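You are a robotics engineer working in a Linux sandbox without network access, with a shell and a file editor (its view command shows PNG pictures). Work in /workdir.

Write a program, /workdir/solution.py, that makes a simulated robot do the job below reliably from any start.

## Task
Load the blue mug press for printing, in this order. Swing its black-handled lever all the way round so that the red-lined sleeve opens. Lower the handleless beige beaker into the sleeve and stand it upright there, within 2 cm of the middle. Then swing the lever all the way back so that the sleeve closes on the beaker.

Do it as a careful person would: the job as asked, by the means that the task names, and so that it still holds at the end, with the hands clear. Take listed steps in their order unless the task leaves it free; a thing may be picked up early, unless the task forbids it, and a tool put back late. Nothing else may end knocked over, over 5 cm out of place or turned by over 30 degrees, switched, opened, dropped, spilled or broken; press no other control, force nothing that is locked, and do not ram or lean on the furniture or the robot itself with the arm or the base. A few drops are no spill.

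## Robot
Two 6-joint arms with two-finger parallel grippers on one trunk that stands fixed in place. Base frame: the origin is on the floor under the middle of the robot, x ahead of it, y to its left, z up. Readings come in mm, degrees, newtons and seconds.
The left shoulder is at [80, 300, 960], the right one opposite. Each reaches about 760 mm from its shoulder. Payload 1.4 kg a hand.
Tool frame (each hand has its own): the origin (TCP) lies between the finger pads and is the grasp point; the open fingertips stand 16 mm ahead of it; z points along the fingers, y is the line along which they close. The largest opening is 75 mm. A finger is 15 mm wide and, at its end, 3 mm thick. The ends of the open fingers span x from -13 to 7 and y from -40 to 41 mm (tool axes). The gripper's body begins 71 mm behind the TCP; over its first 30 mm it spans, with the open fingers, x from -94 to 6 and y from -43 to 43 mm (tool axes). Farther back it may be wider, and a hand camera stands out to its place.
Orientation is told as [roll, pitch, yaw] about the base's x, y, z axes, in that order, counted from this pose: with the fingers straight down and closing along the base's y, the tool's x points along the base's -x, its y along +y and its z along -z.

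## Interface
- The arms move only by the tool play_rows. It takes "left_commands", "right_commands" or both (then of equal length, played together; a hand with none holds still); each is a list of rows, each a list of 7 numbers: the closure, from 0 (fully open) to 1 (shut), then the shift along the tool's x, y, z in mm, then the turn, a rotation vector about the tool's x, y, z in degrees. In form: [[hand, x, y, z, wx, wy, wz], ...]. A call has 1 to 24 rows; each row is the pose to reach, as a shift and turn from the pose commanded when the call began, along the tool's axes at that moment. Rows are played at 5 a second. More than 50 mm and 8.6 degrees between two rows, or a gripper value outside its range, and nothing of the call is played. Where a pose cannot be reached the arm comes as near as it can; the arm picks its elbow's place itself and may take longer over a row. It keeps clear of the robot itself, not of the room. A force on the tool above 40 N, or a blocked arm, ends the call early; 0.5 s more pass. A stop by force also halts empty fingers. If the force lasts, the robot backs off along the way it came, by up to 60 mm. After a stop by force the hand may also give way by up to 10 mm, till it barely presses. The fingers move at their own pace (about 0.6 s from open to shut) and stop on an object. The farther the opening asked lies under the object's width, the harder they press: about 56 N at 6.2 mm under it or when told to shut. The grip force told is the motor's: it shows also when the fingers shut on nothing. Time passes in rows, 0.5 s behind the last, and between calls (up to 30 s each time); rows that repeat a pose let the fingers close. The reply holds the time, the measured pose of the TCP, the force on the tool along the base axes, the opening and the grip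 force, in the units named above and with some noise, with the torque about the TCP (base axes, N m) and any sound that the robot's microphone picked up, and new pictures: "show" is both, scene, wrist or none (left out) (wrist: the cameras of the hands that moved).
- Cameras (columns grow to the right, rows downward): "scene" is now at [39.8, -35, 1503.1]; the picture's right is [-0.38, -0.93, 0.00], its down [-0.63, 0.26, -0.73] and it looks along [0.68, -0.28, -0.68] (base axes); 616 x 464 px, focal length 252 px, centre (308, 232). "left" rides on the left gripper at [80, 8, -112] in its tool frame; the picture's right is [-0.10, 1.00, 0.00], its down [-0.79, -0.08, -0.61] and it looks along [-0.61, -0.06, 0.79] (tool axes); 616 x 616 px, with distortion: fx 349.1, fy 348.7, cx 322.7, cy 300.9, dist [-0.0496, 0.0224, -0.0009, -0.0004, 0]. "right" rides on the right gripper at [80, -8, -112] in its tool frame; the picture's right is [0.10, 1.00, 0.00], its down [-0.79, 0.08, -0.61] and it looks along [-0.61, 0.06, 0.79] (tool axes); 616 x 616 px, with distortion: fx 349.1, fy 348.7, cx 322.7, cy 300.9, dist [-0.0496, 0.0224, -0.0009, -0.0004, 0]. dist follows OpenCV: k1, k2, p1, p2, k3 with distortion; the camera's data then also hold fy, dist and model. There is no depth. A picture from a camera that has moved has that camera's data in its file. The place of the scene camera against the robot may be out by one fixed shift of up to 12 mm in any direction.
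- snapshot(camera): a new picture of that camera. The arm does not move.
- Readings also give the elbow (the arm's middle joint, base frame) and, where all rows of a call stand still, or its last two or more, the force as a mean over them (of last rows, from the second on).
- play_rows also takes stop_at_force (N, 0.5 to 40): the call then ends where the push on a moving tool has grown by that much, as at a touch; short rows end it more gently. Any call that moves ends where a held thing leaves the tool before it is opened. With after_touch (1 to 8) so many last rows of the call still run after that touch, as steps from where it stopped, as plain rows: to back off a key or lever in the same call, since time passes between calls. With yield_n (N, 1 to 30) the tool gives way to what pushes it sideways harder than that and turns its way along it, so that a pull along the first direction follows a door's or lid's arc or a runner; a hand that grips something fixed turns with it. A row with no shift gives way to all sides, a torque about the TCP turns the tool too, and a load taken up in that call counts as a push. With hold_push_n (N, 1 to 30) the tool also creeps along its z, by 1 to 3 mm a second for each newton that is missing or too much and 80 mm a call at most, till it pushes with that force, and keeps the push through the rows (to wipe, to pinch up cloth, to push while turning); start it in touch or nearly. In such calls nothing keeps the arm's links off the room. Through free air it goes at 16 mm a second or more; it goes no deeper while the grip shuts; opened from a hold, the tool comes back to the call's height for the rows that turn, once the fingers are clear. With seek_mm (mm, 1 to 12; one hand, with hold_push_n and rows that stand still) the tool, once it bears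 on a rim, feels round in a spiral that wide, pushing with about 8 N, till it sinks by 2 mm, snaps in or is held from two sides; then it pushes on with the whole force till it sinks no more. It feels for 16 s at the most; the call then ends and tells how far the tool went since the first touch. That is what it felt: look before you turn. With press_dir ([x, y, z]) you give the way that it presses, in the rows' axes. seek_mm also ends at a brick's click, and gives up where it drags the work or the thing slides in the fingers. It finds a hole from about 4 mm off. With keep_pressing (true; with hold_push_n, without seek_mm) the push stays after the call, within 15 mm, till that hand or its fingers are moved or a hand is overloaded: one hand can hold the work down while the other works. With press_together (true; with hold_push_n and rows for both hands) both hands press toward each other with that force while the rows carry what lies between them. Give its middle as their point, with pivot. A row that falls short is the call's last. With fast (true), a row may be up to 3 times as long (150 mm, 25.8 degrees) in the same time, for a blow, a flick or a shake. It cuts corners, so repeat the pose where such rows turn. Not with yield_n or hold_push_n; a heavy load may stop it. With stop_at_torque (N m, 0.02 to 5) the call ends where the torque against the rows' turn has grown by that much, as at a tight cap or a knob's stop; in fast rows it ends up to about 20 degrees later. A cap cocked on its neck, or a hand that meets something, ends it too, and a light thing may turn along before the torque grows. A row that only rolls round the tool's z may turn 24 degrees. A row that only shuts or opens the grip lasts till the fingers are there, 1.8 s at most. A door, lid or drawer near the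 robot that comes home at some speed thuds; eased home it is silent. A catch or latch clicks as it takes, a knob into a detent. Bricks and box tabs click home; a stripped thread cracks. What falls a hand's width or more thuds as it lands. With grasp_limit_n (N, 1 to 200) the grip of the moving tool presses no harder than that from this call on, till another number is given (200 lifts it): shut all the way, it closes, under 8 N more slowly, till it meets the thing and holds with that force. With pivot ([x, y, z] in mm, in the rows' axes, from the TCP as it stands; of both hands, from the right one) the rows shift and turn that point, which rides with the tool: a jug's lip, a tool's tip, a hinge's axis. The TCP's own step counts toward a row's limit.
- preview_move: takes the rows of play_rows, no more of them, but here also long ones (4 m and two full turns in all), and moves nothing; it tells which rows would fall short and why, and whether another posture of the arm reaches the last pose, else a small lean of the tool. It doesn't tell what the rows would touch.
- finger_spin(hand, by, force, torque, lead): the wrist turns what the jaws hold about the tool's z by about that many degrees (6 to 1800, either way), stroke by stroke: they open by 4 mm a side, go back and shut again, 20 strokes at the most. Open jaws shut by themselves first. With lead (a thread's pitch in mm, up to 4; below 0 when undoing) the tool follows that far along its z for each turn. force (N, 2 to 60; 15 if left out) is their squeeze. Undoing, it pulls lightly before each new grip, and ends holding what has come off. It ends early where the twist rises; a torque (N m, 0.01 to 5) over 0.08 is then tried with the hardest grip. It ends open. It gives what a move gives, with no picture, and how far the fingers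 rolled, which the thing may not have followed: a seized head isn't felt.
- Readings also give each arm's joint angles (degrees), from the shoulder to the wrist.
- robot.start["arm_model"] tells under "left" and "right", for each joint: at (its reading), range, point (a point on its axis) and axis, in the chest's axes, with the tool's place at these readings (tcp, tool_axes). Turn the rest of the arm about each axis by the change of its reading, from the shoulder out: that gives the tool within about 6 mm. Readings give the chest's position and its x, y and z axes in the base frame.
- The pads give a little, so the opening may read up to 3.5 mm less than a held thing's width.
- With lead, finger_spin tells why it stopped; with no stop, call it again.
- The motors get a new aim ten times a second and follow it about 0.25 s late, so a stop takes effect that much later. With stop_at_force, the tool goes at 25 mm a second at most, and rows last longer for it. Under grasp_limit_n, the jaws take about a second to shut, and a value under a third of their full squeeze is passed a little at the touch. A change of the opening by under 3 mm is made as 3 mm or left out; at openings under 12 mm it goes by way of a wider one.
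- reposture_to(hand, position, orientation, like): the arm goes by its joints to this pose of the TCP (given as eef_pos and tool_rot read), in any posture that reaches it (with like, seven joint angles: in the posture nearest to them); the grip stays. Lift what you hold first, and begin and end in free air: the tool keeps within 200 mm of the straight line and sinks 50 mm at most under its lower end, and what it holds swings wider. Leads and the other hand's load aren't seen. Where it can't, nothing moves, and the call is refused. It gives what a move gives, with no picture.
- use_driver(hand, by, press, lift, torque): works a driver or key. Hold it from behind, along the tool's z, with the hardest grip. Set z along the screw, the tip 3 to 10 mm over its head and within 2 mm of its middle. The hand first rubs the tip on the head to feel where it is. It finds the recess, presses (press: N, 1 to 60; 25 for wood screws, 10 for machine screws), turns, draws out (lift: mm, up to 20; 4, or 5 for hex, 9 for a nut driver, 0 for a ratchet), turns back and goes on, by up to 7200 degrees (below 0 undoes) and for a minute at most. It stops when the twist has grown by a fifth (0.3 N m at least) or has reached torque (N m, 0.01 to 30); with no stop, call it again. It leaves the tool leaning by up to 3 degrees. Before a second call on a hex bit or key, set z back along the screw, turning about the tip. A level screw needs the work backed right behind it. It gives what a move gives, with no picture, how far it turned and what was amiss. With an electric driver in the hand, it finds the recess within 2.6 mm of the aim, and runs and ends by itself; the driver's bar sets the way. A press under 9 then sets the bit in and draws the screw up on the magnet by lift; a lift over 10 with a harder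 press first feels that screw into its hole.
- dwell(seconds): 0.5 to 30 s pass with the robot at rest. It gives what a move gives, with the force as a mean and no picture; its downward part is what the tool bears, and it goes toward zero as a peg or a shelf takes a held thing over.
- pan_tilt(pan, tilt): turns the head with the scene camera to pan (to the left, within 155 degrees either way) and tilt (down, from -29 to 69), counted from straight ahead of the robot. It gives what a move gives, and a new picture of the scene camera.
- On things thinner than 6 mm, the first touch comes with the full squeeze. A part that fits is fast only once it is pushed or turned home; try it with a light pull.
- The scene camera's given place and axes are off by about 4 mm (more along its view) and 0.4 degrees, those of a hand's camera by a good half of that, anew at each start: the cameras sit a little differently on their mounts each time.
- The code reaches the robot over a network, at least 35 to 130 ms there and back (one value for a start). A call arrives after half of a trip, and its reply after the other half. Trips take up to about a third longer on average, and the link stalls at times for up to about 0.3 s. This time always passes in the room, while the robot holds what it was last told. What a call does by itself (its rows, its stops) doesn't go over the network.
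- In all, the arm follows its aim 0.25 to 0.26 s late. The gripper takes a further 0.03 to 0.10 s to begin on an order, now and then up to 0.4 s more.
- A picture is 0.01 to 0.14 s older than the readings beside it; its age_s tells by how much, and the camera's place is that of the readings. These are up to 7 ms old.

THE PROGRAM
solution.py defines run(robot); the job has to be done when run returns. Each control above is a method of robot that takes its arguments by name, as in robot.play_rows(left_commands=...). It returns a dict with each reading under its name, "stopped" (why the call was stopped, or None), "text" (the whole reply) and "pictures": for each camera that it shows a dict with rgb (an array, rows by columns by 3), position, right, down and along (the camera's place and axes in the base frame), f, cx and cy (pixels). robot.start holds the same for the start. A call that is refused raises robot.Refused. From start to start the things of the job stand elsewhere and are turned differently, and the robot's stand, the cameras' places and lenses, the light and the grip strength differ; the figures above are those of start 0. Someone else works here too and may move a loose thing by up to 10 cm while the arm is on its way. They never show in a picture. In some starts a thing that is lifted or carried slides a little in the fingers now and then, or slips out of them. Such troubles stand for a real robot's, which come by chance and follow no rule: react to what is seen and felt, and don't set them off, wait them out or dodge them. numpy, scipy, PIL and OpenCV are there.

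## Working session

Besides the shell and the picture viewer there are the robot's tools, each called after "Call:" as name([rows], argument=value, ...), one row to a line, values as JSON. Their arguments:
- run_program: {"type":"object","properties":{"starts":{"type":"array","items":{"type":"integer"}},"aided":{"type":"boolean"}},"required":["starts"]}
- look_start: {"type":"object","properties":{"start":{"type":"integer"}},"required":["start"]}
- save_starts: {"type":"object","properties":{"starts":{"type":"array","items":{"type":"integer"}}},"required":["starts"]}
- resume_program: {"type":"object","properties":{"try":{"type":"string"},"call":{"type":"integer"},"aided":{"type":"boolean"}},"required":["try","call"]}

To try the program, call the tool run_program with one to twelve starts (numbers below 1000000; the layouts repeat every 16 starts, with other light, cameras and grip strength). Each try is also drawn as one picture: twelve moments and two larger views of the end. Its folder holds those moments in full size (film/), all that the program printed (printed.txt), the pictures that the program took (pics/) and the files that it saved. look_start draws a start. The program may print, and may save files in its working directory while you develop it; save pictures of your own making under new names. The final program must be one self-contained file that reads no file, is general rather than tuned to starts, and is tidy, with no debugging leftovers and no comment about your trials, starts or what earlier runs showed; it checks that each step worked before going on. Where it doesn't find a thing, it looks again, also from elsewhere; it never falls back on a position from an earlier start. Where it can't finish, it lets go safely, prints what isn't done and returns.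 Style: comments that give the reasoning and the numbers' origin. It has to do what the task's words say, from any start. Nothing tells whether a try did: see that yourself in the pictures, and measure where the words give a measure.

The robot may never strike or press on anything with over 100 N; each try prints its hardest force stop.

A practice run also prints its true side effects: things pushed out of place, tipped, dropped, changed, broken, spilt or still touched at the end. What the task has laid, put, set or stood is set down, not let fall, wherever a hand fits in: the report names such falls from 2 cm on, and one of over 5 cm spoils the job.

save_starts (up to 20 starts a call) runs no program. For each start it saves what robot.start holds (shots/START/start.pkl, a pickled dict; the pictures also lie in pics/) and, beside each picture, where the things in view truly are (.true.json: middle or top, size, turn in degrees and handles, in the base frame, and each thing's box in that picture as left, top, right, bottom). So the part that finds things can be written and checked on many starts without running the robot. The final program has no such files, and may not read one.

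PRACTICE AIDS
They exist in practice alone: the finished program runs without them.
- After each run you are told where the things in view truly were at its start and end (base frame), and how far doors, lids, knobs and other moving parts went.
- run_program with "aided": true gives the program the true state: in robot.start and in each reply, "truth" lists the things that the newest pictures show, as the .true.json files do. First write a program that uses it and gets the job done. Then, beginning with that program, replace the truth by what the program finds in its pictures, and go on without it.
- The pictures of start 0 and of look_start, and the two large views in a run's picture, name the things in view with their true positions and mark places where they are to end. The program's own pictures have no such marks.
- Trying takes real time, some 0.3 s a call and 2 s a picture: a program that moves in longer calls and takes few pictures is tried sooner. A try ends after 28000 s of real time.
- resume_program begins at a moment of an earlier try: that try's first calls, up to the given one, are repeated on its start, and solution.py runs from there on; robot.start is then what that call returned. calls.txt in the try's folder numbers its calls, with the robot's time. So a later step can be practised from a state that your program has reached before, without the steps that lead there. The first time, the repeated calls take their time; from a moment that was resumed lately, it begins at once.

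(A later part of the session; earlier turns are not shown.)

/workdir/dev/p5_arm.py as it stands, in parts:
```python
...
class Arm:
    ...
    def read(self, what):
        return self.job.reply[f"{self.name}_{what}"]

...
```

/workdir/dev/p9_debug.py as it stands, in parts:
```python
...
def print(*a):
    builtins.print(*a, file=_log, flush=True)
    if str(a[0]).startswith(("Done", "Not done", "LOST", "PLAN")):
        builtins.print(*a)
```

```bash
cd /workdir/dev; cat p6_job.py p9_debug.py
```

```text
# ---------------------------------------------------------------------------
# The job
# ---------------------------------------------------------------------------

# The beaker goes 1 mm behind the sleeve's middle: 5 mm clear of the fixed half,
# and near enough to it that the closing jaw doesn't tip it on the way there.
IN_SLEEVE = np.array([1.0, 0.0, CRADLE_Z])
CARRY_Z = SLEEVE_TOP + 8     # height of the carried beaker's foot
SAG = 14.0                   # the loaded hand has to be asked this much higher
UP = np.array([0, 0, 1.0])


def upright(place, azimuth):
    return pose(turn([0, 0, azimuth]), place)


def facing(frame, azimuth):
    """The same round beaker, with its frame spun about its axis so that x points along the azimuth."""
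    side = np.cross(frame[:3, 2], heading(azimuth))
    side /= norm(side)
    return pose(np.c_[np.cross(side, frame[:3, 2]), side, frame[:3, 2]], frame[:3, 3])


def pinch(tilt):
    """Tool pose, in the beaker's frame, that takes its right wall with the fingers along x.

    The slanting inner finger lies along a chord of the wall, which stays under
    35 mm long so that the pads are not held far from the wall between its ends.
    """
    dip = min(20.0, 30 / np.tan(np.radians(tilt)))  # of the fingertip's lower corner, under the rim
    behind, ahead = dip * np.tan(np.radians(tilt)), 11 * np.cos(np.radians(tilt))
    inner = np.sqrt((BEAKER_RADIUS - BEAKER_WALL) ** 2 - ((behind + ahead) / 2) ** 2)
    corner = np.array([(behind - ahead) / 2, -(inner + BEAKER_RADIUS) / 2, BEAKER_HEIGHT - dip])
    axes = hand_axes(0, tilt)
    return pose(axes, corner - axes @ [6, 0, 16])


class Job:
    def __init__(self, robot):
        self.robot, self.reply = robot, robot.start
        self.press = None    # in the base frame
        self.lever = 0.0     # degrees open
        self.beaker = None   # pose of its foot in the press frame
        self.left, self.right = self.arms = Arm(self, "left"), Arm(self, "right")

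    # Looking ----------------------------------------------------------------

    def scenery(self, beaker=True):
        parts = PRESS + placed(lever_pose(self.lever), LEVER)
        return parts + (placed(self.beaker, BEAKER, False) if beaker and self.beaker is not None else [])

    def park(self, arm):
        """Beside the trunk and over the bench's height, out of the head camera's way."""
        if not arm.parked:
            arm.travel(pose(hand_axes(10 * arm.side, 35), (320, 370 * arm.side, 1100)))
        arm.parked = True

    def head_picture(self, pan, tilt):
        self.reply = self.snap = self.robot.pan_tilt(pan=pan, tilt=tilt)
        self.truth()
        return Picture(self.reply["pictures"]["scene"])

    def survey(self):
        for arm in self.arms:  # the hands start low, close to the bench's edge
            arm.glide([shifted(arm.command, (-50, 0, 40)), shifted(arm.command, (-50, 0, 130))], rest=0)
            self.park(arm)
        for pan, tilt in ((0, 47), (15, 42), (-20, 42), (45, 40), (-50, 40)):
            picture = self.head_picture(pan, tilt)
            self.press = find_press(picture)
            if self.press is not None:
                camera = inv(self.press) @ picture.stated_pose
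                self.lever = find_lever(picture, camera) or 0.0
                self.beaker = find_beaker(picture, camera)
                print("press", self.press[:3, 3], "lever", self.lever, "beaker", self.beaker is not None and self.beaker[:3, 3])
                return
        raise Trouble("the mug press is not to be seen")

    def view_from_hand(self, arm, place, distance=320.0):
        """A hand picture from high over everything, with the place just under the fingers."""
        azimuth = arm.bearing(place)
        for tilt in range(36, 80, 3):
            axes = hand_axes(azimuth, tilt)
            view = pose(axes, place - distance * axes @ [-0.25, 0, 0.97] - axes @ arm.mount[:3, 3])
            if arm.reaches(view):
                break
        arm.travel(arm.aim(view))
        return arm.look(self.scenery())

    def view_press(self, arm):
        """Look at the press, which also tells where this hand truly is."""
        for place in ((-25, 15, 70), (-25, -25 * arm.side, 90), (-45, 45 * arm.side, 80)):
            picture = self.view_from_hand(arm, np.array(place, float))
            if picture.located:
                return picture
        raise Trouble(f"the {arm.name} hand's camera doesn't find the press")

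    def truth(self):
        for t in self.snap.get("truth", []):
            if "beaker" in t["name"] or "clamp" in t["name"]:
                print("      TRUE", t["name"], t["centre"], t.get("tilt"), t.get("now"))

    # The lever --------------------------------------------------------------

    def handle_grasp(self, arm, opened):
        """The fingers round the top of the handle, over the lever's steel arm and spring.

        They point along the arm as far as they can while staying within 35
        degrees of the lever, so that it is pushed by a pad, not pulled by friction.
        """
        handle = apply(lever_pose(opened), HANDLE_SHUT)
        inward = np.degrees(np.arctan2(*(PIVOT - handle)[1::-1]))
        axes = hand_axes(inward + np.clip(arm.bearing(handle) - inward, -35, 35), 65)
        return pose(axes, handle + 117 * UP - axes @ [6, 0, -8])

    def lever_in_hand(self, arm):
        """The lever's angle by the place of the hand that holds it."""
        now, shut = apply(arm.tool(), [6, 0, -8]) - PIVOT, HANDLE_SHUT - PIVOT
        return np.degrees(np.arctan2(np.cross(now, shut)[2], now[:2] @ shut[:2]))

    def see_lever(self, arm, picture):
        """Measure the lever's angle, near where it was if it is there; look again if need be."""
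        hiding = [] if self.beaker is None else placed(self.beaker, BEAKER)
        for _ in range(3):
            for around, doubt in ((self.lever, 4), (LEVER_TRAVEL / 2, 25)):
                opened = find_lever(picture, picture.camera, around, doubt, hiding)
                if opened is not None:
                    self.lever = opened
                    print("lever seen", round(opened, 1))
                    self.truth()
                    return
            picture = self.view_press(arm)
        raise Trouble("the lever's handle is not to be seen")

    def face_handle(self, arm):
        """Stand 65 mm before the handle with open fingers, and measure the lever from there."""
        arm.set_opening(52)
        arm.move(self.handle_grasp(arm, self.lever) @ pose(place=(-15, 0, -65)), step=25)
        self.see_lever(arm, arm.look(self.scenery()))

    def push_lever(self, arm, goal):
        """Take the handle and lead it along its arc until it comes up against its stop."""
        grasp = self.handle_grasp(arm, self.lever)
        arm.move(grasp, step=15)
        arm.approach(grasp, (0.8, 0.8), within=4)
        # A light grip lets the round handle turn between the pads.
        if arm.grip(0, grasp_limit_n=15) > HANDLE_RADIUS:
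            way = np.sign(goal - self.lever)
            arc = np.linspace(self.lever, goal + 3 * way, int(abs(goal - self.lever) / 3) + 2)
            free = arm.move(*(self.handle_grasp(arm, angle) for angle in arc[1:]), step=10)
            # The soft arm trails by 4 to 8 degrees, so lead on in steps of 3 until
            # the lever no longer follows: by 15 at most, which is about 20 N.
            for past in range(6, 16, 3) if free else ():
                before = self.lever_in_hand(arm)
                free = arm.move(self.handle_grasp(arm, goal + past * way), step=10)
                now = self.lever_in_hand(arm)
                print("      past", past, "is", round(now, 1))
                if not free or (way * (now - before) < 1 and way * (goal - now) < 3):
                    break
            arm.move(self.handle_grasp(arm, self.lever_in_hand(arm) + 1.5 * way), step=10)  # ease off
            self.lever = np.clip(self.lever_in_hand(arm), 0, LEVER_TRAVEL)
        arm.grip(52)

    def swing_lever(self, goal):
        arm = next((arm for arm in self.arms if all(
            arm.reaches(self.handle_grasp(arm, angle)) for angle in (-8, 30, LEVER_TRAVEL + 8))), None)
        if arm is None:
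            raise Trouble("neither arm reaches the lever")
        self.see_lever(arm, self.view_press(arm))
        self.face_handle(arm)
        for _ in range(4):
            before = self.lever
            self.push_lever(arm, goal)
            self.face_handle(arm)
            # The pictures are good to about a degree; where they say a little
            # more, a second push that moves nothing shows that it is the stop.
            short = abs(self.lever - goal)
            if short < 1.2 or (short < 3 and abs(self.lever - before) < 0.7):
                return arm
        raise Trouble(f"the lever stays {short:.0f} degrees short of its stop")

    # The beaker -------------------------------------------------------------

    def locate_beaker(self):
        """Find the beaker afresh: with the head, then from elsewhere with each hand."""
        self.beaker = None
        for arm in self.arms:
            self.park(arm)
        ahead = np.degrees(np.arctan2(*self.press[1::-1, 3]))
        for pan, tilt in ((ahead - 12, 47), (ahead - 28, 52), (ahead + 15, 45)):
            picture = self.head_picture(round(pan), tilt)
            self.beaker = find_beaker(picture, inv(self.press) @ picture.stated_pose)
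            if self.beaker is not None:
                print("beaker at", self.beaker[:3, 3].round(1))
                return
        for arm, place in ((self.right, (-50, -200, 60)), (self.left, (-50, 150, 60))):
            self.view_press(arm)
            picture = self.view_from_hand(arm, np.array(place, float), 360)
            self.beaker = find_beaker(picture, picture.camera)
            self.park(arm)
            if self.beaker is not None:
                return
        raise Trouble("the beaker is not to be seen")

    def see_beaker(self, arm, doubt, picture=None):
        """Correct the beaker's pose by a hand picture; False if it isn't where it was thought."""
        picture = picture or arm.look(self.scenery())
        fit = fit_beaker(picture, picture.camera, self.beaker, doubt, self.scenery(beaker=False))
        if fit:  # what is measured well is its pose against the hand
            self.beaker = arm.tool() @ arm.mount @ inv(picture.camera) @ fit.pose
            print("   beaker", fit.agree, fit.seen, "foot", self.beaker[:3, 3].round(1), "lean", lean(self.beaker).round(1), "x", fit.x.round(1))
        else:
            print("   beaker not seen", DEBUG[-1].agree, DEBUG[-1].seen)
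        self.truth()
        return fit is not None

    def route(self, arm, goal, grasp):
        """Beaker poses from high over where it stands to high over the goal, or None if out of reach.

        It rises straight if it can, else drawn toward the press's free front corner.
        """
        def reached(frame, higher=0.0):
            return arm.reaches(shifted(frame, higher * UP) @ grasp)

        start = self.beaker[:3, 3]
        # At the sleeve the fingers have to stand in its gap, and the camera clear of the lever.
        azimuth = np.clip(arm.bearing(goal), -10, 12) if goal is IN_SLEEVE else arm.bearing(goal)
        over = upright([goal[0] - 10, goal[1] - 5, CARRY_Z], azimuth)  # well clear of the fixed half
        if reached(upright(start, arm.bearing(start)), 25 + SAG) and reached(over, SAG):
            for share in (0, 0.2, 0.4, 0.6):
                place = np.r_[start[:2] + share * ((-80, -110) - start[:2]), CARRY_Z]
                if reached(upright(place, arm.bearing(place)), SAG):
                    return upright(place, arm.bearing(place)), over
        return None

    def plan(self):
        """The arm, goal and hand tilt for the next carry; the steeper the hand, the deeper its pinch."""
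        for tilt in range(56, 73, 2):
            for arm in (self.right, self.left):
                route = self.route(arm, IN_SLEEVE, pinch(tilt))
                if route:
                    return arm, IN_SLEEVE, tilt, route
        raise Trouble("neither arm reaches the beaker")

    def take_beaker(self, arm, tilt):
        """Pinch the beaker's wall, looking on the way because it may have been moved."""
        azimuth = arm.bearing(self.beaker[:3, 3])

        def grasp(higher=0.0, back=0.0):
            return shifted(facing(self.beaker, azimuth) @ pinch(tilt), higher * UP - back * heading(azimuth))

        arm.set_opening(28)
        arm.travel(arm.aim(grasp(60, 60)))
        if not self.see_beaker(arm, spread(1.5, 1.5, 8, 8, 5)):
            return False
        arm.move(grasp(32), step=20)
        if self.see_beaker(arm, spread(1.5, 1.5, 4, 4, 3)):
            arm.approach(grasp(32), (0.8, 0.8), within=6)
            arm.approach(grasp(1.5), (0.45, 0.55, 0.65, 0.7, 0.8, 0.8))
            if self.see_beaker(arm, spread(1.5, 1.5, 3, 3, 3)):
                miss = change_between(arm.tool(), grasp())
                print("   pinch miss", miss.round(1))
                if norm(miss[3:]) < 7:
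                    arm.approach(grasp(), (0.8, 0.8))
                    if arm.grip(0, grasp_limit_n=200) > 1:
                        arm.loaded = True
                        return True
                    arm.grip(28)
        arm.shift([0, 0, 0, 0, 0, 60], step=15)
        return False

    def carry_to(self, arm, target, step):
        """Bring the held beaker to a pose, then see how it now sits in the fingers."""
        hold = inv(arm.tool()) @ self.beaker
        for _ in range(8):  # where upright is out of reach, let it lean back
            if arm.reaches(shifted(target, SAG * UP) @ inv(hold)):
                break
            target = target @ pose(turn([0, -2, 0]))
        arm.approach(target @ inv(hold), (1,), step=step)
        self.beaker = arm.tool() @ hold
        return self.still_holds(arm)

    def still_holds(self, arm):
        picture = arm.look(self.scenery())
        seen = (self.see_beaker(arm, spread(3, 3, 3, 3, 3), picture)
                or self.see_beaker(arm, spread(10, 10, 8, 8, 8), picture))
        print("   hold", change_between(pinch(self.tilt), inv(self.beaker) @ arm.tool()).round(1))
        return seen and arm.read("grip_width") > 0.5

    def set_down(self, arm, target):
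        """Lower the beaker in steps of 3 mm, steering it to the target, until it no longer sinks."""
        hold = inv(arm.tool()) @ self.beaker
        heights = [self.beaker[2, 3]]
        for _ in range(25):
            above = heights[-1] - target[2, 3]
            steer = 0.5 * change_between(arm.tool(), target @ inv(hold)) * (above > 5)
            arm.shift(np.r_[np.clip(steer[:3], -1, 1), np.clip(steer[3:5], -4, 4), -3 if above < 20 else -6])
            self.beaker = arm.tool() @ hold
            heights.append(self.beaker[2, 3])
            if len(heights) > 3 and heights[-4] - heights[-1] < 2 and above < 6:
                break
        print("   heights", np.round(heights, 1))

    def carry(self, arm, goal, tilt, route):
        self.tilt = tilt
        high, over = route
        self.beaker = facing(self.beaker, np.degrees(np.arctan2(*arm.tool()[1::-1, 2])))
        end = pose(over[:3, :3], goal)
        stages = [(shifted(self.beaker, (20 + SAG) * UP), 8), (high, 15), (over, 15),
                  (shifted(over, -35 * UP), 10), (shifted(end, 28 * UP), 8)]
        held = all(self.carry_to(arm, *stage) for stage in stages)
        if held:
            self.set_down(arm, end)
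            self.still_holds(arm)
        else:
            print("LOST")
        arm.grip(22)
        arm.shift([0, 0, 0, 0, 0, 60], step=10)
        return held

    def beaker_stands(self, arm):
        """Whether a look from outside shows the beaker upright in the middle of the sleeve."""
        self.beaker = pose(place=IN_SLEEVE)
        return (self.see_beaker(arm, spread(2, 2, 5, 5, 2), self.view_press(arm))
                and norm(self.beaker[:2, 3]) < 14 and lean(self.beaker) < 8)

    def load_beaker(self):
        for _ in range(6):
            self.locate_beaker()
            arm, goal, tilt, route = self.plan()
            print("PLAN", arm.name, goal, tilt)
            if not arm.measured:
                self.view_press(arm)
            if self.take_beaker(arm, tilt) and self.carry(arm, goal, tilt, route) and goal is IN_SLEEVE:
                if self.beaker_stands(arm):
                    return self.park(arm)
        raise Trouble("the beaker doesn't stand in the sleeve")


def run(robot):
    job = Job(robot)
    try:
        job.survey()
        job.swing_lever(LEVER_TRAVEL)
        job.load_beaker()
        arm = job.swing_lever(0.0)
        print("stands", job.beaker_stands(arm))
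        job.park(arm)
        job.head_picture(0, 47)
        print("Done")
    except Trouble as trouble:
        print("Not done:", trouble)
    finally:
        dump()

def dump():
    import pickle
    out = []
    for i, fit in enumerate(DEBUG):
        im = fit.picture.data["rgb"].copy()
        o = Outline(fit.picture, fit.camera_at(fit.x), fit.parts)
        e = o.edges(2) if len(o.pixels) else []
        out.append((id(fit.picture), fit.picture.data, o.pixels, e, fit.agree, fit.seen, fit.camera_at(fit.x)))
    pickle.dump(out, open("fits.pkl", "wb"))
np.set_printoptions(suppress=True, linewidth=200)

import builtins
_log = open("log.txt", "w")
def print(*a):
    builtins.print(*a, file=_log, flush=True)
    if str(a[0]).startswith(("Done", "Not done", "LOST", "PLAN")):
        builtins.print(*a)
```

```bash
cd /workdir; ls runs | tail -12; ls runs/011_start58; grep -n "PLAN" runs/011_start58/log.txt; awk '/PLAN/{f=1} f' runs/011_start58/log.txt | cut -c1-330 | head -70
```

```text
009_start4
009_start8
009_start9
010_start11
011_start108
011_start11
011_start12
011_start15
011_start20
011_start37
011_start58
011_start75
calls.txt
film
film.png
fits.pkl
log.txt
pics
printed.txt
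solution.py
44:PLAN right [ 1.  0. 24.] 62
PLAN right [ 1.  0. 24.] 62
   right t 52.3 n 19 at [-136.7  -49.6  225.8] lag [ 0.   0.2 -0.2 -1.3 -3.6  1.3] q [32.7 33.8 33.7 73.6 90.4  0.7] dq [-0.3 -0.7  0.8  0.  -0.2 -0.1] F [-3.6, -1.7, -3.0] [-0.02, 0.04, 0.04] w 74.9 0.0  
   look right 104/119 err [ 1.5 -4.9  2.9  2.2 19.9 22.5] new [ 1.5 -4.9  2.9  2.2 19.9 22.5] sd [ 2.7  2.4  3.5 13.4 14.3 15.1] 
   right t 57.3 n 20 at [-183.  -311.6  163.2] lag [ 0.1  0.4 -0.   0.3  1.5  0. ] q [ -5.8 -20.9 127.3  17.   81.3  -2.5] dq [ 0.4  0.3 -0.5  0.6  0.3  0.2] F [1.9, 1.2, 0.6] [0.03, 0.04, 0.0] w 28.3 0.0  
   look right 56/56 err [-2.5 -5.5  2.8 -0.1  6.6 27.5] new [-0.3 -0.7  0.4 -9.2 -6.6  2.7] sd [0.8 0.7 0.7 5.2 4.7 4.4] 
   beaker 99 111 foot [-130.2 -275.1    0.8] lean 1.0 x [ 0.5 -0.9 -4.5 -3.4 -0.2]
      TRUE mug press clamp [510.0, 87.0, 974.0] None -0.0
      TRUE bisque beaker [468.0, -271.0, 933.0] 0 None
   right t 60.0 n 8 at [-131.3 -311.3  132.8] lag [-0.2  0.7  0.  -4.3 -0.7 -2.3] q [ -3.6  -6.1 124.    5.4  83.1  -0.8] dq [-0.1 -0.5  0.5  0.7  0.1 -0.3] F [-2.8, -0.1, -0.6] [-0.04, 0.08, 0.04] w 28.3 0.0  
   look right 40/42 err [-2.6 -5.5  2.5  0.7  6.2 27.5] new [-0.3 -0.1 -0.1 -0.7 -1.3 -0.1] sd [0.5 0.5 0.5 3.3 2.5 2.6] 
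   beaker 94 104 foot [-128.9 -274.7    1.4] lean 0.9 x [-0.3  0.   0.8  0.4  0.1]
      TRUE mug press clamp [510.0, 87.0, 974.0] None -0.0
      TRUE bisque beaker [468.0, -271.0, 933.0] 0 None
   right t 61.5 n 2 at [-126.6 -310.8  135.1] lag [-0.3  0.6 -0.  -4.  -1.2 -2.6] q [ -3.3  -5.2 122.9   5.2  83.2  -0.5] dq [-0.1 -0.4  0.5  0.6  0.1 -0.3] F [-3.1, -0.2, -0.2] [-0.03, 0.06, 0.09] w 28.3 0.1  
   right t 63.3 n 6 at [-122.8 -311.2  128.7] lag [-0.4 -0.2 -0.2 -0.1 -1.9  4. ] q [ -3.3  -4.4 124.4   1.9  83.2  -0.5] dq [-0.1 -0.4 -0.5  0.7  0.2 -0.3] F [-0.3, -0.7, 1.1] [-0.02, 0.04, 0.03] w 28.3 0.0  
   right t 65.1 n 6 at [-124.  -310.4  115.5] lag [-0.2 -0.3 -0.1  0.3 -1.8  3.6] q [ -3.3  -3.7 126.6  -0.7  83.1  -0.2] dq [-0.2 -0.3 -0.4  0.5  0.  -0.2] F [0.3, 0.2, 1.2] [0.02, 0.07, 0.06] w 28.3 0.1  
   right t 66.1 n 2 at [-125.7 -309.8  108.1] lag [-0.1 -0.2 -0.1 -0.3 -1.6  2.7] q [ -3.3  -3.4 127.9  -1.9  83.1  -0.2] dq [-0.2 -0.4 -0.2  0.3 -0.  -0.1] F [0.9, -2.3, 1.7] [0.03, 0.07, 0.01] w 28.3 0.1  
   right t 67.1 n 2 at [-125.7 -309.9  106.6] lag [-0.  -0.4 -0.2 -0.2 -1.7  3. ] q [ -3.3  -3.2 128.1  -2.2  83.1  -0.2] dq [-0.3 -0.4 -0.   0.1 -0.1 -0. ] F [0.9, -0.8, 2.4] [-0.02, 0.08, 0.03] w 28.3 0.1  
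   look right 28/31 err [-2.5 -5.6  2.6  0.4  6.  27.4] new [ 0.1 -0.1  0.  -0.8 -0.6 -0.2] sd [0.4 0.5 0.5 3.1 2.2 2.2] 
   beaker 115 130 foot [-127.8 -274.6    1. ] lean 1.6 x [ 0.2 -0.7 -0.7 -0.4 -0.8]
      TRUE mug press clamp [510.0, 87.0, 974.0] None -0.0
      TRUE bisque beaker [468.0, -271.0, 933.0] 0 None
   pinch miss [ 0.1 -0.4 -0.   0.6  0.2 -2.9]
   right t 68.6 n 2 at [-125.8 -309.7  105.3] lag [-0.1 -0.  -0.1  0.  -1.1  4.3] q [ -3.2  -3.1 128.2  -2.6  83.2  -0.2] dq [-0.1 -0.4 -0.7  1.   0.1 -0.1] F [0.0, -1.0, 2.0] [-0.01, 0.07, 0.04] w 28.3 0.1  
   right t 70.3 n 4 at [-125.3 -309.8  105.4] lag [-0.2 -0.3 -0.1  0.5 -1.2  4.3] q [ -3.2  -3.  128.4  -3.1  83.2  -0.2] dq [-0.1 -0.4 -0.4  0.5  0.1 -0.1] F [0.0, -1.5, 3.2] [-0.02, 0.31, 0.06] w 11.5 55.9  
   right t 72.7 n 9 at [-133.  -309.7  115.4] lag [ -0.1   3.4  -0.3  -8.6  -1.  -18.7] q [ -3.1  -4.1 124.2   5.9  83.3  -0.2] dq [-0.1  0.8  1.2  1.3  0.3 -0.1] F [-0.6, -1.1, -4.5] [-0.01, -0.05, -0.01] w 10.3 56.6  
   look right 30/32 err [-2.4 -5.5  2.7  1.   6.  26.6] new [-0.1  0.   0.  -0.2 -0.1 -0.1] sd [0.6 0.7 0.5 3.1 2.5 4.4] 
   beaker 114 126 foot [-131.7 -281.     8.8] lean 2.6 x [-3.2 -3.5  3.4 -0.8 -3.3]
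      TRUE mug press clamp [510.0, 87.0, 974.0] None -0.0
      TRUE bisque beaker [465.0, -274.0, 940.0] 3 None
   hold [ 3.2  3.3 -0.1 -3.5  1.8  2.3]
   right t 75.0 n 12 at [-122.4 -307.4  210. ] lag [ -1.2  -0.2  -0.2  -3.   -2.5 -35. ] q [ -3.2  -5.1 105.3  23.2  82.6   0.8] dq [ 0.  -1.8  9.7 -8.1  0.8 -0.9] F [2.2, 0.4, 1.3] [-0.08, 0.05, -0.04] w 0.0 38.3 stopped in row 6 (right hand): the held thing left the tool; the commanded pose is now the measured one 
   look right 29/31 err [-2.5 -5.5  2.6 -0.9  6.2 28.7] new [-0.1  0.  -0.   0.2 -0.6  1.2] sd [0.6 0.6 0.5 3.1 2.7 3. ] 
      not pink -0.007
   beaker not seen 29 31
      TRUE mug press clamp [510.0, 87.0, 974.0] None -0.0
      TRUE bisque beaker [489.0, -389.0, 913.0] 87 None
      not pink -0.007
   beaker not seen 29 31
      TRUE mug press clamp [510.0, 87.0, 974.0] None -0.0
      TRUE bisque beaker [489.0, -389.0, 913.0] 87 None
   hold [ 3.2  3.4 -0.1 -3.3  1.2  3.4]
LOST
   right t 76.9 n 4 at [-122.  -307.8  210.7] lag [-0.1  0.  -0.1  0.1  0.  -0.1] q [ -3.2  -5.  105.2  23.2  82.7   0.7] dq [ 0.1  0.  -0.  -0.   0.2 -0. ] F [-0.4, -0.3, 0.2] [0.02, -0.02, -0.01] w 22.1 0.0  
   right t 79.8 n 11 at [-123.6 -306.8  270.9] lag [-0.1 -0.4 -0.1 -0.7  0.4  0.3] q [-3.2 -3.1 89.7 36.4 82.7  0.7] dq [ 0.1 -0.5  0.6 -0.6  0.2  0. ] F [-3.9, -0.1, -3.7] [0.0, -0.08, 0.02] w 22.1 0.1  
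   right t 83.0 n 13 at [-278.1 -377.8  235.3] lag [ 0.  -0.7  0.1  4.   1.4  2.3] q [-16.1 -17.1  94.8  66.8  86.3  -4.9] dq [ 0.5  0.3 -0.4 -0.5  0.   0.4] F [3.4, 0.6, 2.8] [0.06, -0.04, -0.02] w 22.1 0.1  
      TRUE mug press clamp [510.0, 87.0, 974.0] None -0.0
      TRUE bisque beaker [488.0, -390.0, 912.0] 88 None
      not pink 0.005
      not pink 0.009
      not pink 0.007
      not pink 0.006
      TRUE mug press clamp [510.0, 87.0, 974.0] None -0.0
      TRUE bisque beaker [488.0, -390.0, 912.0] 88 None
      not pink 0.01
      not pink 0.014
      not pink 0.01
      not pink 0.007
      TRUE mug press clamp [510.0, 87.0, 974.0] None -0.0
      TRUE bisque beaker [488.0, -390.0, 912.0] 88 None
      not pink 0.006
      not pink 0.011
      not pink 0.008
   right t 91.8 n 19 at [-136.5  -49.2  225.6] lag [-0.   0.3  0.  -1.  -3.1  1.3] q [30.8 33.6 37.2 75.5 90.1  2.1] dq [-0.4 -0.1 -0.2  0.6 -0.3 -0.2] F [-3.7, -3.1, -2.8] [-0.02, 0.05, 0.07] w 22.1 0.0  
   look right 98/113 err [ 1.7 -4.8  3.   3.1 19.4 20.7] new [-0.1  0.  -0.1 -0.1  0.4  0.1] sd [0.3 0.3 0.3 1.3 1.6 1.4] 
   right t 95.2 n 13 at [-192.8 -223.3  245.7] lag [-0.1 -0.4  0.   3.9  2.7 -0.8] q [12.4  6.  69.4 73.3 90.9  2.7] dq [ 0.4  0.5 -0.3 -0.6  0.4  0.3] F [2.7, 1.2, 2.9] [0.02, -0.05, -0.05] w 22.1 0.0  
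   look right 77/89 err [ 0.5 -5.3  3.4  4.5 14.6 20.5] new [ 0.3 -0.3  0.2  0.1  1.7  0.9] sd [0.5 0.5 0.5 2.9 2.6 2.7] 
      not pink 0.003
      not pink 0.004
      not pink 0.003
```

```bash
cd /workdir; cat runs/011_start58/printed.txt | cut -c1-400 | tail -20; ls runs/011_start58/pics | head -60; cat runs/011_start58/calls.txt | cut -c1-200 | sed -n 25,60p
```

```text
PLAN right [ 1.  0. 24.] 62
LOST
Not done: the beaker is not to be seen
000_left.json
000_left.png
000_right.json
000_right.png
000_scene.json
000_scene.png
007_scene.json
007_scene.png
009_left.json
009_left.png
012_left.json
012_left.png
025_left.json
025_left.png
028_scene.json
028_scene.png
030_right.json
030_right.png
033_right.json
033_right.png
035_right.json
035_right.png
042_right.json
042_right.png
047_right.json
047_right.png
050_right.json
050_right.png
055_scene.json
055_scene.png
056_scene.json
056_scene.png
057_scene.json
057_scene.png
059_right.json
059_right.png
062_right.json
062_right.png
066_left.json
066_left.png
068_left.json
068_left.png
25 57.4 s snapshot
26 60.0 s play_rows
27 60.1 s snapshot
28 61.5 s play_rows
29 63.3 s play_rows
30 65.1 s play_rows
31 66.1 s play_rows
32 67.1 s play_rows
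33 67.2 s snapshot
34 68.6 s play_rows
35 70.3 s play_rows
36 72.7 s play_rows
37 72.8 s snapshot
38 75.0 s play_rows
39 75.1 s snapshot
40 76.9 s play_rows
41 79.8 s play_rows
42 83.0 s play_rows
43 84.1 s pan_tilt
44 85.5 s pan_tilt
45 87.2 s pan_tilt
46 91.8 s play_rows
47 91.9 s snapshot
48 95.2 s play_rows
49 95.4 s snapshot
50 98.9 s play_rows
51 103.1 s play_rows
52 103.3 s snapshot
53 106.6 s play_rows
54 106.7 s snapshot
55 110.4 s play_rows
```

View /workdir/runs/011_start58/film.png

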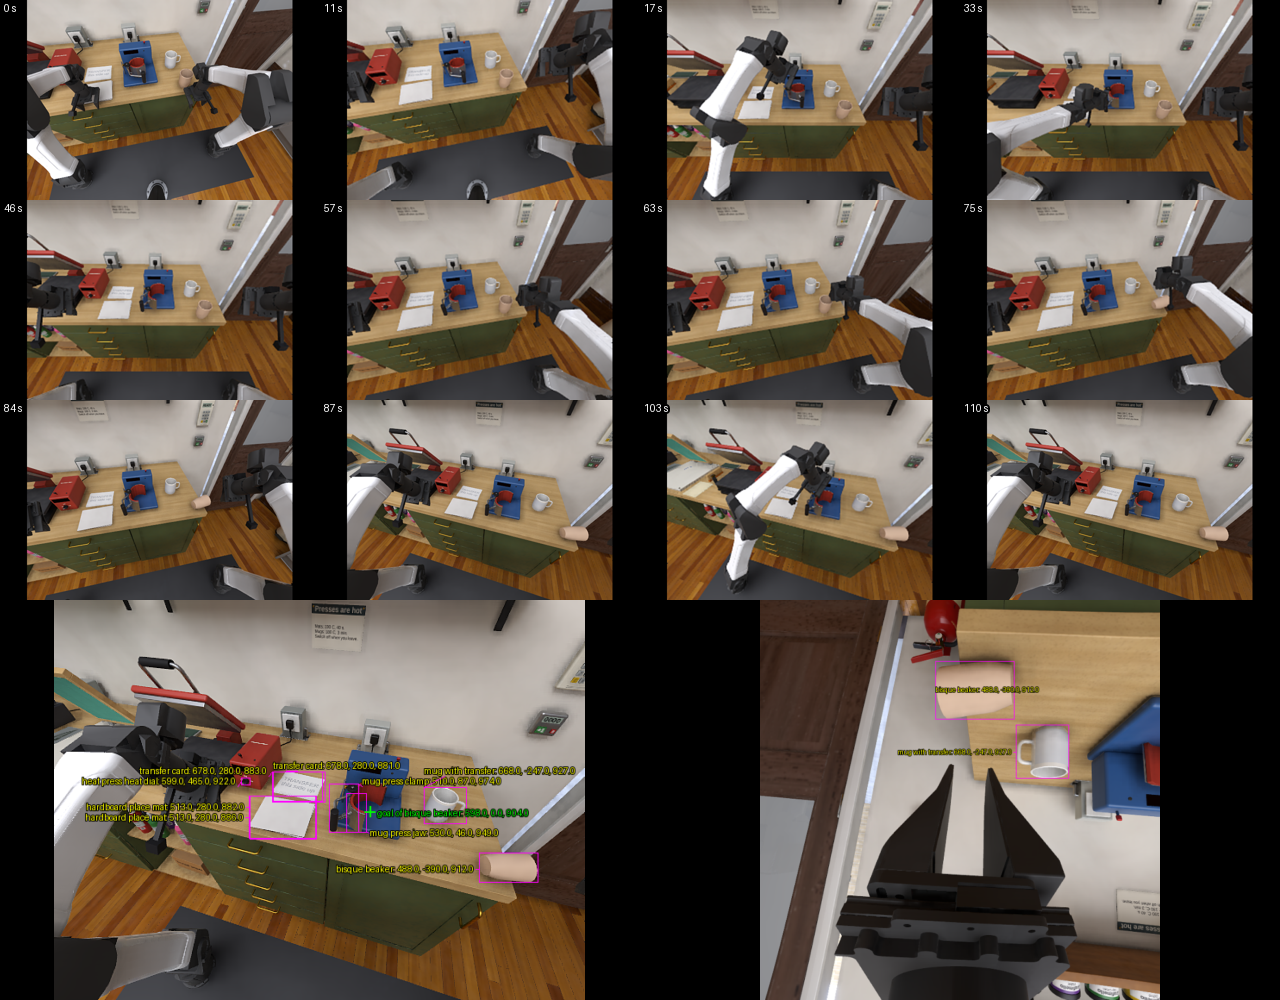

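```bash
cd /workdir; python3 - <<'E'
from PIL import Image
ims=[Image.open(f'runs/011_start58/pics/{n}_right.png') for n in ('035','042','047','050')]
W=Image.new('RGB',(1232,1232))
for i,im in enumerate(ims): W.paste(im,((i%2)*616,(i//2)*616))
W.save('m1.png')
E
for s in 11 12 15 20 37 58 75 108; do echo == $s; grep -h "PLAN\|pinch miss\|hold \[" runs/011_start$s/log.txt | cut -c1-100; grep -h " w [0-9.]* 5[0-9]\.\| w [0-9.]* [4-7][0-9]\." runs/011_start$s/log.txt | sed 's/.* w / w /' | tr '\n' ';'; echo; done
```

```text
== 11
PLAN left [ 1.  0. 24.] 64
   pinch miss [ 0.   0.1  0.  -0.1  0.3 -3.2]
   hold [0.5 1.5 0.2 2.9 1.9 0.1]
   hold [0.8 1.8 0.3 3.  1.9 0.1]
   hold [1.  1.9 0.2 2.9 1.9 0.1]
   hold [1.1 2.  0.4 3.  1.9 0.1]
   hold [1.2 2.2 0.7 3.3 1.9 0.1]
   hold [ 1.5  2.8  0.8  3.2  1.8 -0.4]
 w 11.8 52.9  ; w 11.5 53.0  ; w 11.5 53.0  ; w 11.3 53.2  ; w 11.3 53.2  ; w 11.3 52.8  ; w 11.3 52.6  ; w 11.3 52.9  ; w 11.3 52.7  ; w 11.3 53.0  ; w 11.3 53.1  ; w 11.3 53.7  ; w 11.3 52.9  ; w 11.3 52.9  ; w 11.3 52.7  ; w 11.3 53.7  ; w 11.3 53.1  ; w 11.3 52.8  ;
== 12
PLAN left [ 1.  0. 24.] 60
   pinch miss [-0.1 -0.2  0.2 -0.5  0.8  1.4]
   hold [ 1.4  0.2 -0.1  0.6  0.8  0.9]
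   hold [ 1.8  0.5 -0.2  0.5  0.7  4.2]
   hold [ 2.7  0.3 -0.6 -0.1  0.3  9.3]
   hold [ 2.7  0.5 -0.7  0.3  0.3  9.2]
   hold [ 6.1  1.5 -0.8  0.4 -0.4 12.8]
   hold [ 5.7  0.5 -0.8  1.7 -0.3 12.4]
 w 3.0 52.3  ; w 3.0 52.0  ; w 3.0 51.3  ; w 2.4 51.7  ; w 2.4 52.0  ; w 2.4 52.0  ; w 2.4 52.1  ; w 2.4 52.1  ; w 2.4 51.9  ; w 2.4 52.2  ; w 2.4 52.1  ; w 2.4 51.9  ; w 2.4 52.5  ; w 2.4 52.0  ; w 2.4 51.6  ; w 2.4 51.9  ; w 2.4 51.9  ; w 2.7 51.7  ; w 2.7 51.4  ; w 2.7 52.2  ;
== 15
PLAN right [ 1.  0. 24.] 56
   pinch miss [-0.  -0.  -0.2 -1.2 -0.4 -1.5]
   hold [ 1.2  1.1  0.  -0.8  4.5  0. ]
   hold [ 1.3  0.7  0.1 -1.3  4.4  0.3]
   hold [ 1.4  0.8  0.2 -1.3  4.4  0.2]
   hold [ 1.4  0.8  0.4 -1.1  4.4  0.3]
   hold [ 1.3  1.1  0.7 -0.8  4.5  0.2]
   hold [ 1.3  1.4  0.8 -0.8  4.5  0.1]
 w 3.7 52.6  ; w 3.7 52.9  ; w 3.4 53.0  ; w 3.4 52.8  ; w 3.4 52.5  ; w 3.4 52.6  ; w 3.4 52.9  ; w 3.4 52.3  ; w 3.4 52.8  ; w 3.4 52.9  ; w 3.4 53.2  ; w 3.4 53.0  ; w 3.4 53.1  ; w 3.4 53.0  ; w 3.4 53.7  ; w 3.4 53.1  ; w 3.4 53.6  ; w 3.4 53.3  ; w 3.4 53.2  ; w 3.4 52.7  ;
== 20
PLAN left [ 1.  0. 24.] 60
PLAN left [ 1.  0. 24.] 58
   pinch miss [-0.5 -0.7  0.1 -1.3  0.4 -1. ]
   hold [1.8 0.3 0.  0.8 1.8 0.9]
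   hold [ 1.8  0.8 -0.1  1.3  2.1  0.8]
   hold [ 2.2  0.  -0.4  0.2  1.6  1. ]
   hold [ 2.2  0.2 -0.7  0.4  1.7  1. ]
   hold [ 2.2  0.1 -0.7  0.4  1.7  1. ]
   hold [ 2.2  0.5 -0.6  0.5  1.7  0.6]
 w 3.2 52.2  ; w 3.2 51.9  ; w 3.2 51.8  ; w 3.2 52.5  ; w 3.2 51.8  ; w 3.2 52.3  ; w 3.2 52.4  ; w 3.2 51.9  ; w 3.2 51.6  ; w 3.2 52.2  ; w 3.2 52.1  ; w 3.2 51.7  ; w 3.2 52.4  ; w 3.2 51.7  ;
== 37
PLAN left [ 1.  0. 24.] 60
PLAN left [ 1.  0. 24.] 72
   pinch miss [-0.2 -0.4  0.   0.2  0.1 -4.3]
   hold [ 0.9  1.3  0.3 -5.7  2.5  2.4]
   hold [ 1.3  1.   0.4 -6.2  2.4  2.5]
   hold [ 1.8  0.5  0.1 -6.6  2.2  2.7]
   hold [ 2.   0.6  0.1 -6.6  2.2  2.6]
   hold [ 2.1  0.5  0.2 -6.5  2.2  2.6]
   hold [ 2.4  2.6  0.2 -7.7  2.6  1. ]
 w 2.9 51.0  ; w 2.9 50.6  ; w 2.9 50.9  ; w 2.9 50.9  ; w 2.9 51.2  ; w 2.9 50.4  ; w 2.9 50.9  ; w 2.9 51.6  ; w 2.9 50.6  ; w 2.9 50.5  ; w 2.9 51.5  ; w 2.9 50.8  ; w 2.9 51.0  ; w 2.9 51.0  ; w 2.9 51.3  ; w 2.9 51.0  ; w 2.9 51.0  ; w 2.9 50.7  ; w 2.9 51.5  ;
== 58
PLAN right [ 1.  0. 24.] 62
   pinch miss [ 0.1 -0.4 -0.   0.6  0.2 -2.9]
   hold [ 3.2  3.3 -0.1 -3.5  1.8  2.3]
   hold [ 3.2  3.4 -0.1 -3.3  1.2  3.4]
 w 11.5 55.9  ; w 10.3 56.6  ;
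== 75
PLAN left [ 1.  0. 24.] 64
   pinch miss [ 0.1 -0.1  0.2  0.1  1.2 -0.9]
   hold [ 1.8  9.8  0.3 -9.4  3.1  4.4]
   hold [ 2.  10.1 -0.4 -9.6  3.3  4.7]
   hold [ 2.2  9.7 -0.4 -9.9  3.2  4.3]
   hold [ 2.2  9.8 -0.4 -9.7  3.2  4.5]
   hold [ 2.2 10.  -0.5 -9.5  3.3  4.6]
   hold [ 2.  10.  -0.4 -9.4  3.3  4.7]
 w 11.0 52.7  ; w 3.0 53.0  ; w 3.0 53.1  ; w 3.0 52.4  ; w 3.0 52.6  ; w 3.0 52.9  ; w 3.0 53.1  ; w 3.0 52.8  ; w 3.0 53.4  ; w 3.0 52.8  ; w 3.0 53.2  ; w 3.0 53.0  ; w 3.0 53.1  ;
== 108
PLAN left [ 1.  0. 24.] 60
   pinch miss [ 0.1  0.1  0.1 -1.2  0.5  0.6]
   hold [ 2.   1.9  0.1 -0.3  2.3 -0. ]
   hold [ 2.1  2.   0.1 -0.3  2.3 -0.1]
   hold [ 2.1  1.7 -0.1 -0.6  2.3  0.1]
   hold [ 2.1  2.  -0.3 -0.2  2.4 -0. ]
   hold [ 2.1  2.1 -0.3 -0.2  2.4 -0.1]
   hold [ 2.1  2.3 -0.2 -0.2  2.4 -0.3]
 w 3.2 52.3  ; w 3.2 52.3  ; w 3.2 52.5  ; w 3.2 51.6  ; w 3.2 52.3  ; w 3.2 51.7  ; w 3.2 51.8  ; w 3.2 52.0  ; w 3.2 52.1  ; w 3.2 51.8  ; w 3.2 52.6  ; w 3.2 51.6  ; w 3.2 52.1  ; w 3.2 51.6  ; w 3.2 52.1  ;
```

View /workdir/m1.png

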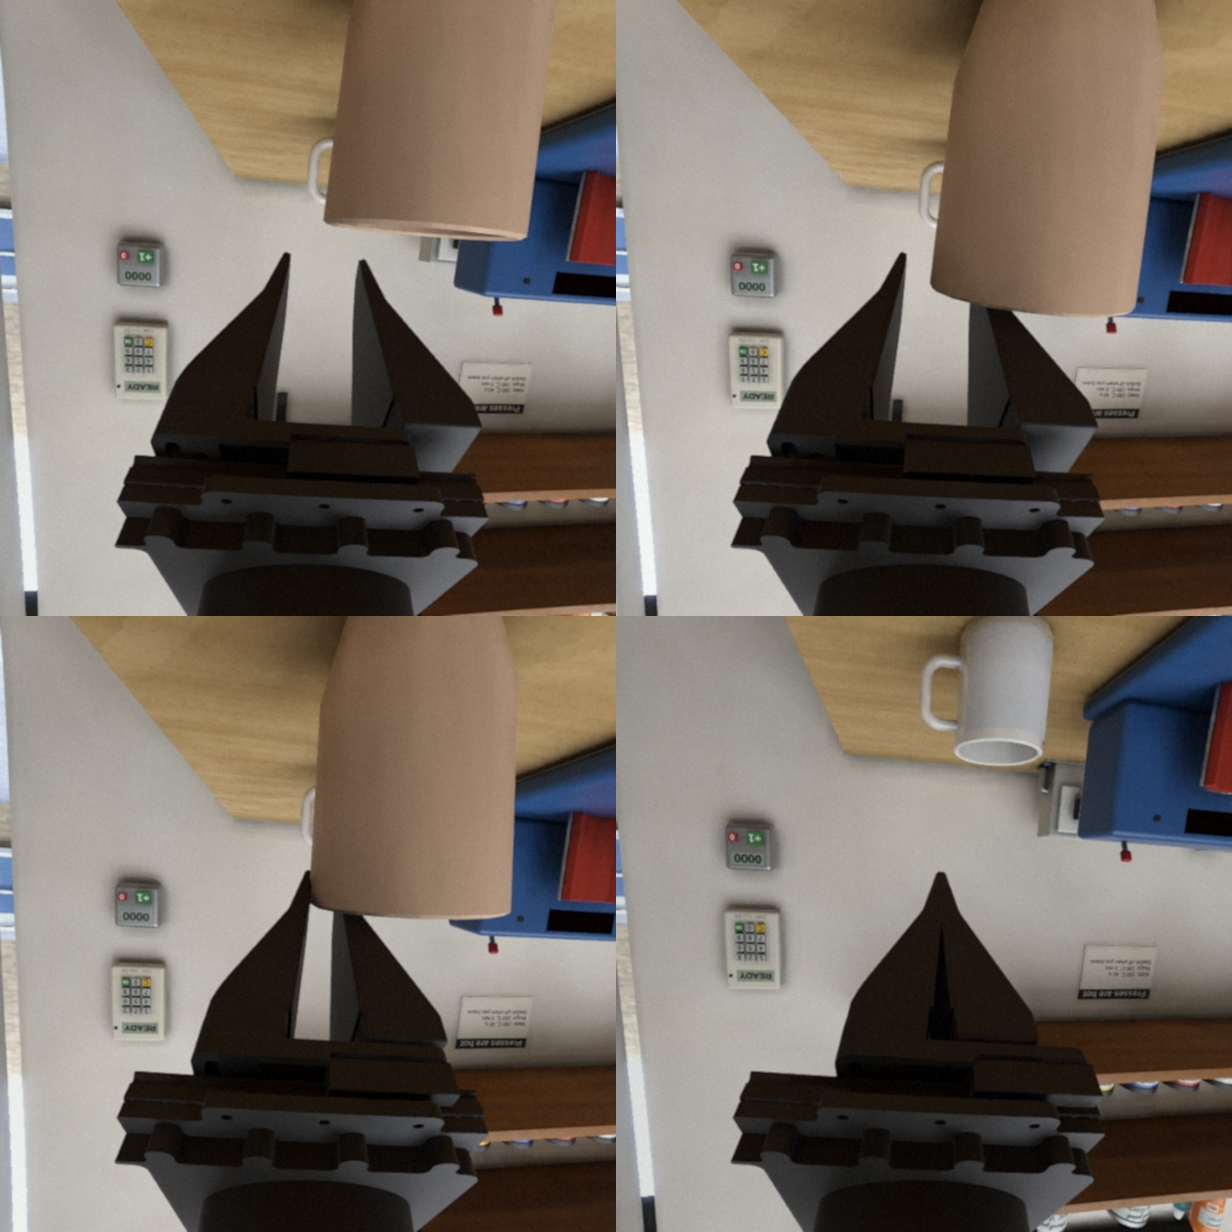

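```bash
cd /workdir; cat dev/build.sh; cp solution.py dev/solution_011.py; cat > solution.py <<'E'
import numpy as np
from scipy.spatial.transform import Rotation
FD=np.diag([-1.,1,-1])
def run(robot):
    r=robot.start
    R=Rotation.from_euler("xyz", r["right_tool_rot"], degrees=True).as_matrix()@FD
    def go(cl, d, n, **k):
        d=R.T@np.array(d,float)
        rows=[[cl,*map(float,d*(i+1)/n),0,0,0] for i in range(n)]
        r=robot.play_rows(right_commands=rows, **k)
        print(r["t"], r["right_eef_pos"], r["right_grip_width"], r["right_gripper_force"], r["right_wrist_force"], r["stopped"] or "")
        return r
    go(1-28/75,(0,0,7),2)
    go(1,(0,0,0),4,grasp_limit_n=200)
    go(1,(0,0,34),6)
    go(1,(0,0,40),4)
    go(1,(0,0,40),4)
    go(1,(0,0,40),4)
    go(1,(0,60,0),6)
    go(1,(0,-60,0),6)
E
```

```text
cd /workdir/dev; cat p1_base.py p2_shapes.py p3_fit.py p4_find.py p5_arm.py p6_job.py p9_debug.py > ../solution.py; python3 -m py_compile ../solution.py; rm -rf ../__pycache__
```

Call:
resume_program(try="011_start58", call=34)

```text
start 58: the program ran to its end; ended at 81 s after 8 calls; force stops 0; side effects: bisque beaker was let fall 5 cm into its place; picture: runs/012_start58/film.png
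truly, at the start (base frame, mm): mug press clamp middle [528.0, 8.0, 974.0], turned to 58.0 degrees (shut 0.0, open 58.0); bisque beaker middle [468.0, -271.0, 933.0], turned 32.0 degrees; mug press cradle top [598.0, 0.0, 904.0], turned -90.0 degrees; hardboard place mat middle [513.0, 280.0, 886.0], turned -87.0 degrees; hardboard place mat middle [513.0, 280.0, 882.0], turned -90.0 degrees; heat press heat dial middle [599.0, 465.0, 922.0], turned to 0.0 degrees (shut 0.0, open 180.0); transfer card middle [678.0, 280.0, 883.0], turned -93.0 degrees; transfer card middle [678.0, 280.0, 881.0], turned -90.0 degrees; screen bench fourth unit top drawer middle [617.0, 407.0, 741.0], slid to 0.0 (shut 0.0, open 380.0); heat press power switch middle [631.0, 480.0, 1015.0], turned to -24.0 degrees (shut -24.0, open 24.0); mug press jaw middle [573.0, 4.0, 949.0], turned to -0.0 degrees (shut 0.0, open 14.0); mug with transfer middle [668.0, -247.0, 927.0], turned -90.0 degrees; screen bench fourth unit second drawer middle [617.0, 407.0, 595.0], slid to 0.0 (shut 0.0, open 380.0); mug press middle [633.0, 0.0, 960.0], turned -90.0 degrees; heat press middle [698.0, 625.0, 947.0], turned -90.0 degrees
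truly, at the end (base frame, mm): mug press clamp middle [510.0, 87.0, 974.0], turned to -0.0 degrees (shut 0.0, open 58.0); bisque beaker middle [472.0, -298.0, 933.0], turned 24.0 degrees; mug press cradle top [598.0, 0.0, 904.0], turned -90.0 degrees; mug with transfer middle [668.0, -247.0, 927.0], turned -90.0 degrees; hardboard place mat middle [513.0, 280.0, 886.0], turned -87.0 degrees; hardboard place mat middle [513.0, 280.0, 882.0], turned -90.0 degrees; heat press power switch middle [631.0, 480.0, 1015.0], turned to -24.0 degrees (shut -24.0, open 24.0); mug press power switch middle [706.0, -60.0, 1055.0], turned to -24.0 degrees (shut -24.0, open 24.0); heat press heat dial middle [599.0, 465.0, 922.0], turned to 0.0 degrees (shut 0.0, open 180.0); mug press jaw middle [530.0, 46.0, 949.0], turned to -0.0 degrees (shut 0.0, open 14.0); mug press middle [633.0, 0.0, 960.0], turned -90.0 degrees; transfer card middle [678.0, 280.0, 883.0], turned -93.0 degrees; transfer card middle [678.0, 280.0, 881.0], turned -90.0 degrees
truly, parts that move: mug press clamp turns from 0 (shut) to 58 (open) degrees: 58 at the start, -0 to 58 on the way, -0 at the end; heat press heat dial turns from 0 (shut) to 180 (open) degrees: 0 at the start, 0 to 0 on the way, 0 at the end; screen bench fourth unit top drawer slides from 0 (shut) to 380 (open) mm: 0 at the start, 0 to 0 on the way, 0 at the end; heat press power switch turns from -24 (shut) to 24 (open) degrees: -24 at the start, -24 to -24 on the way, -24 at the end; mug press jaw turns from 0 (shut) to 14 (open) degrees: -0 at the start, -0 to -0 on the way, -0 at the end; screen bench fourth unit second drawer slides from 0 (shut) to 380 (open) mm: 0 at the start, 0 to 0 on the way, 0 at the end; mug press power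 switch turns from -24 (shut) to 24 (open) degrees: -24 at the start, -24 to -24 on the way, -24 at the end
69.7 [477.5, -303.6, 964.3] 28.3 0.0 [-0.4, -0.7, -0.6] 
71.4 [477.6, -303.4, 964.8] 12.2 56.0 [0.4, -0.1, -0.5] 
73.3 [471.0, -302.9, 983.7] 11.8 55.7 [-0.9, -0.4, -3.8] 
74.9 [477.1, -303.4, 1031.3] 0.0 38.0 [1.8, 0.1, -1.6] stopped in row 4 (right hand): the held thing left the tool; the commanded pose is now the measured one
76.3 [477.9, -303.6, 1070.7] 0.0 38.4 [-3.3, 0.2, -2.2] 
77.7 [479.4, -304.5, 1111.5] 0.0 38.8 [-3.9, 0.3, -5.5] 
79.5 [479.2, -245.2, 1109.6] 0.0 38.6 [-3.0, -1.6, -3.6] 
81.3 [482.3, -302.1, 1110.0] 0.0 38.0 [-0.8, 0.9, -1.0]
```

```bash
cd /workdir; python3 - <<'E'
s=open('solution.py').read()
i=s.index('    go(1-28/75,(0,0,7),2)')
s=s[:i]+'''    c=1-28/75
    go(c,(0,0,40),4)
    go(c,(-2,69,0),6)
    go(c,(0,0,-30),6)
    go(c,(0,0,-17),6)
    go(c,(0,0,0),2,show="wrist")
    go(1,(0,0,0),4,grasp_limit_n=200,show="wrist")
    go(1,(0,0,34),6,show="wrist")
    go(1,(0,0,40),4)
    go(1,(0,0,40),4)
    go(1,(0,0,40),4)
    go(1,(0,60,0),6)
    go(1,(0,-60,0),6)
'''
open('solution.py','w').write(s)
E
```

```text
(no output)
```

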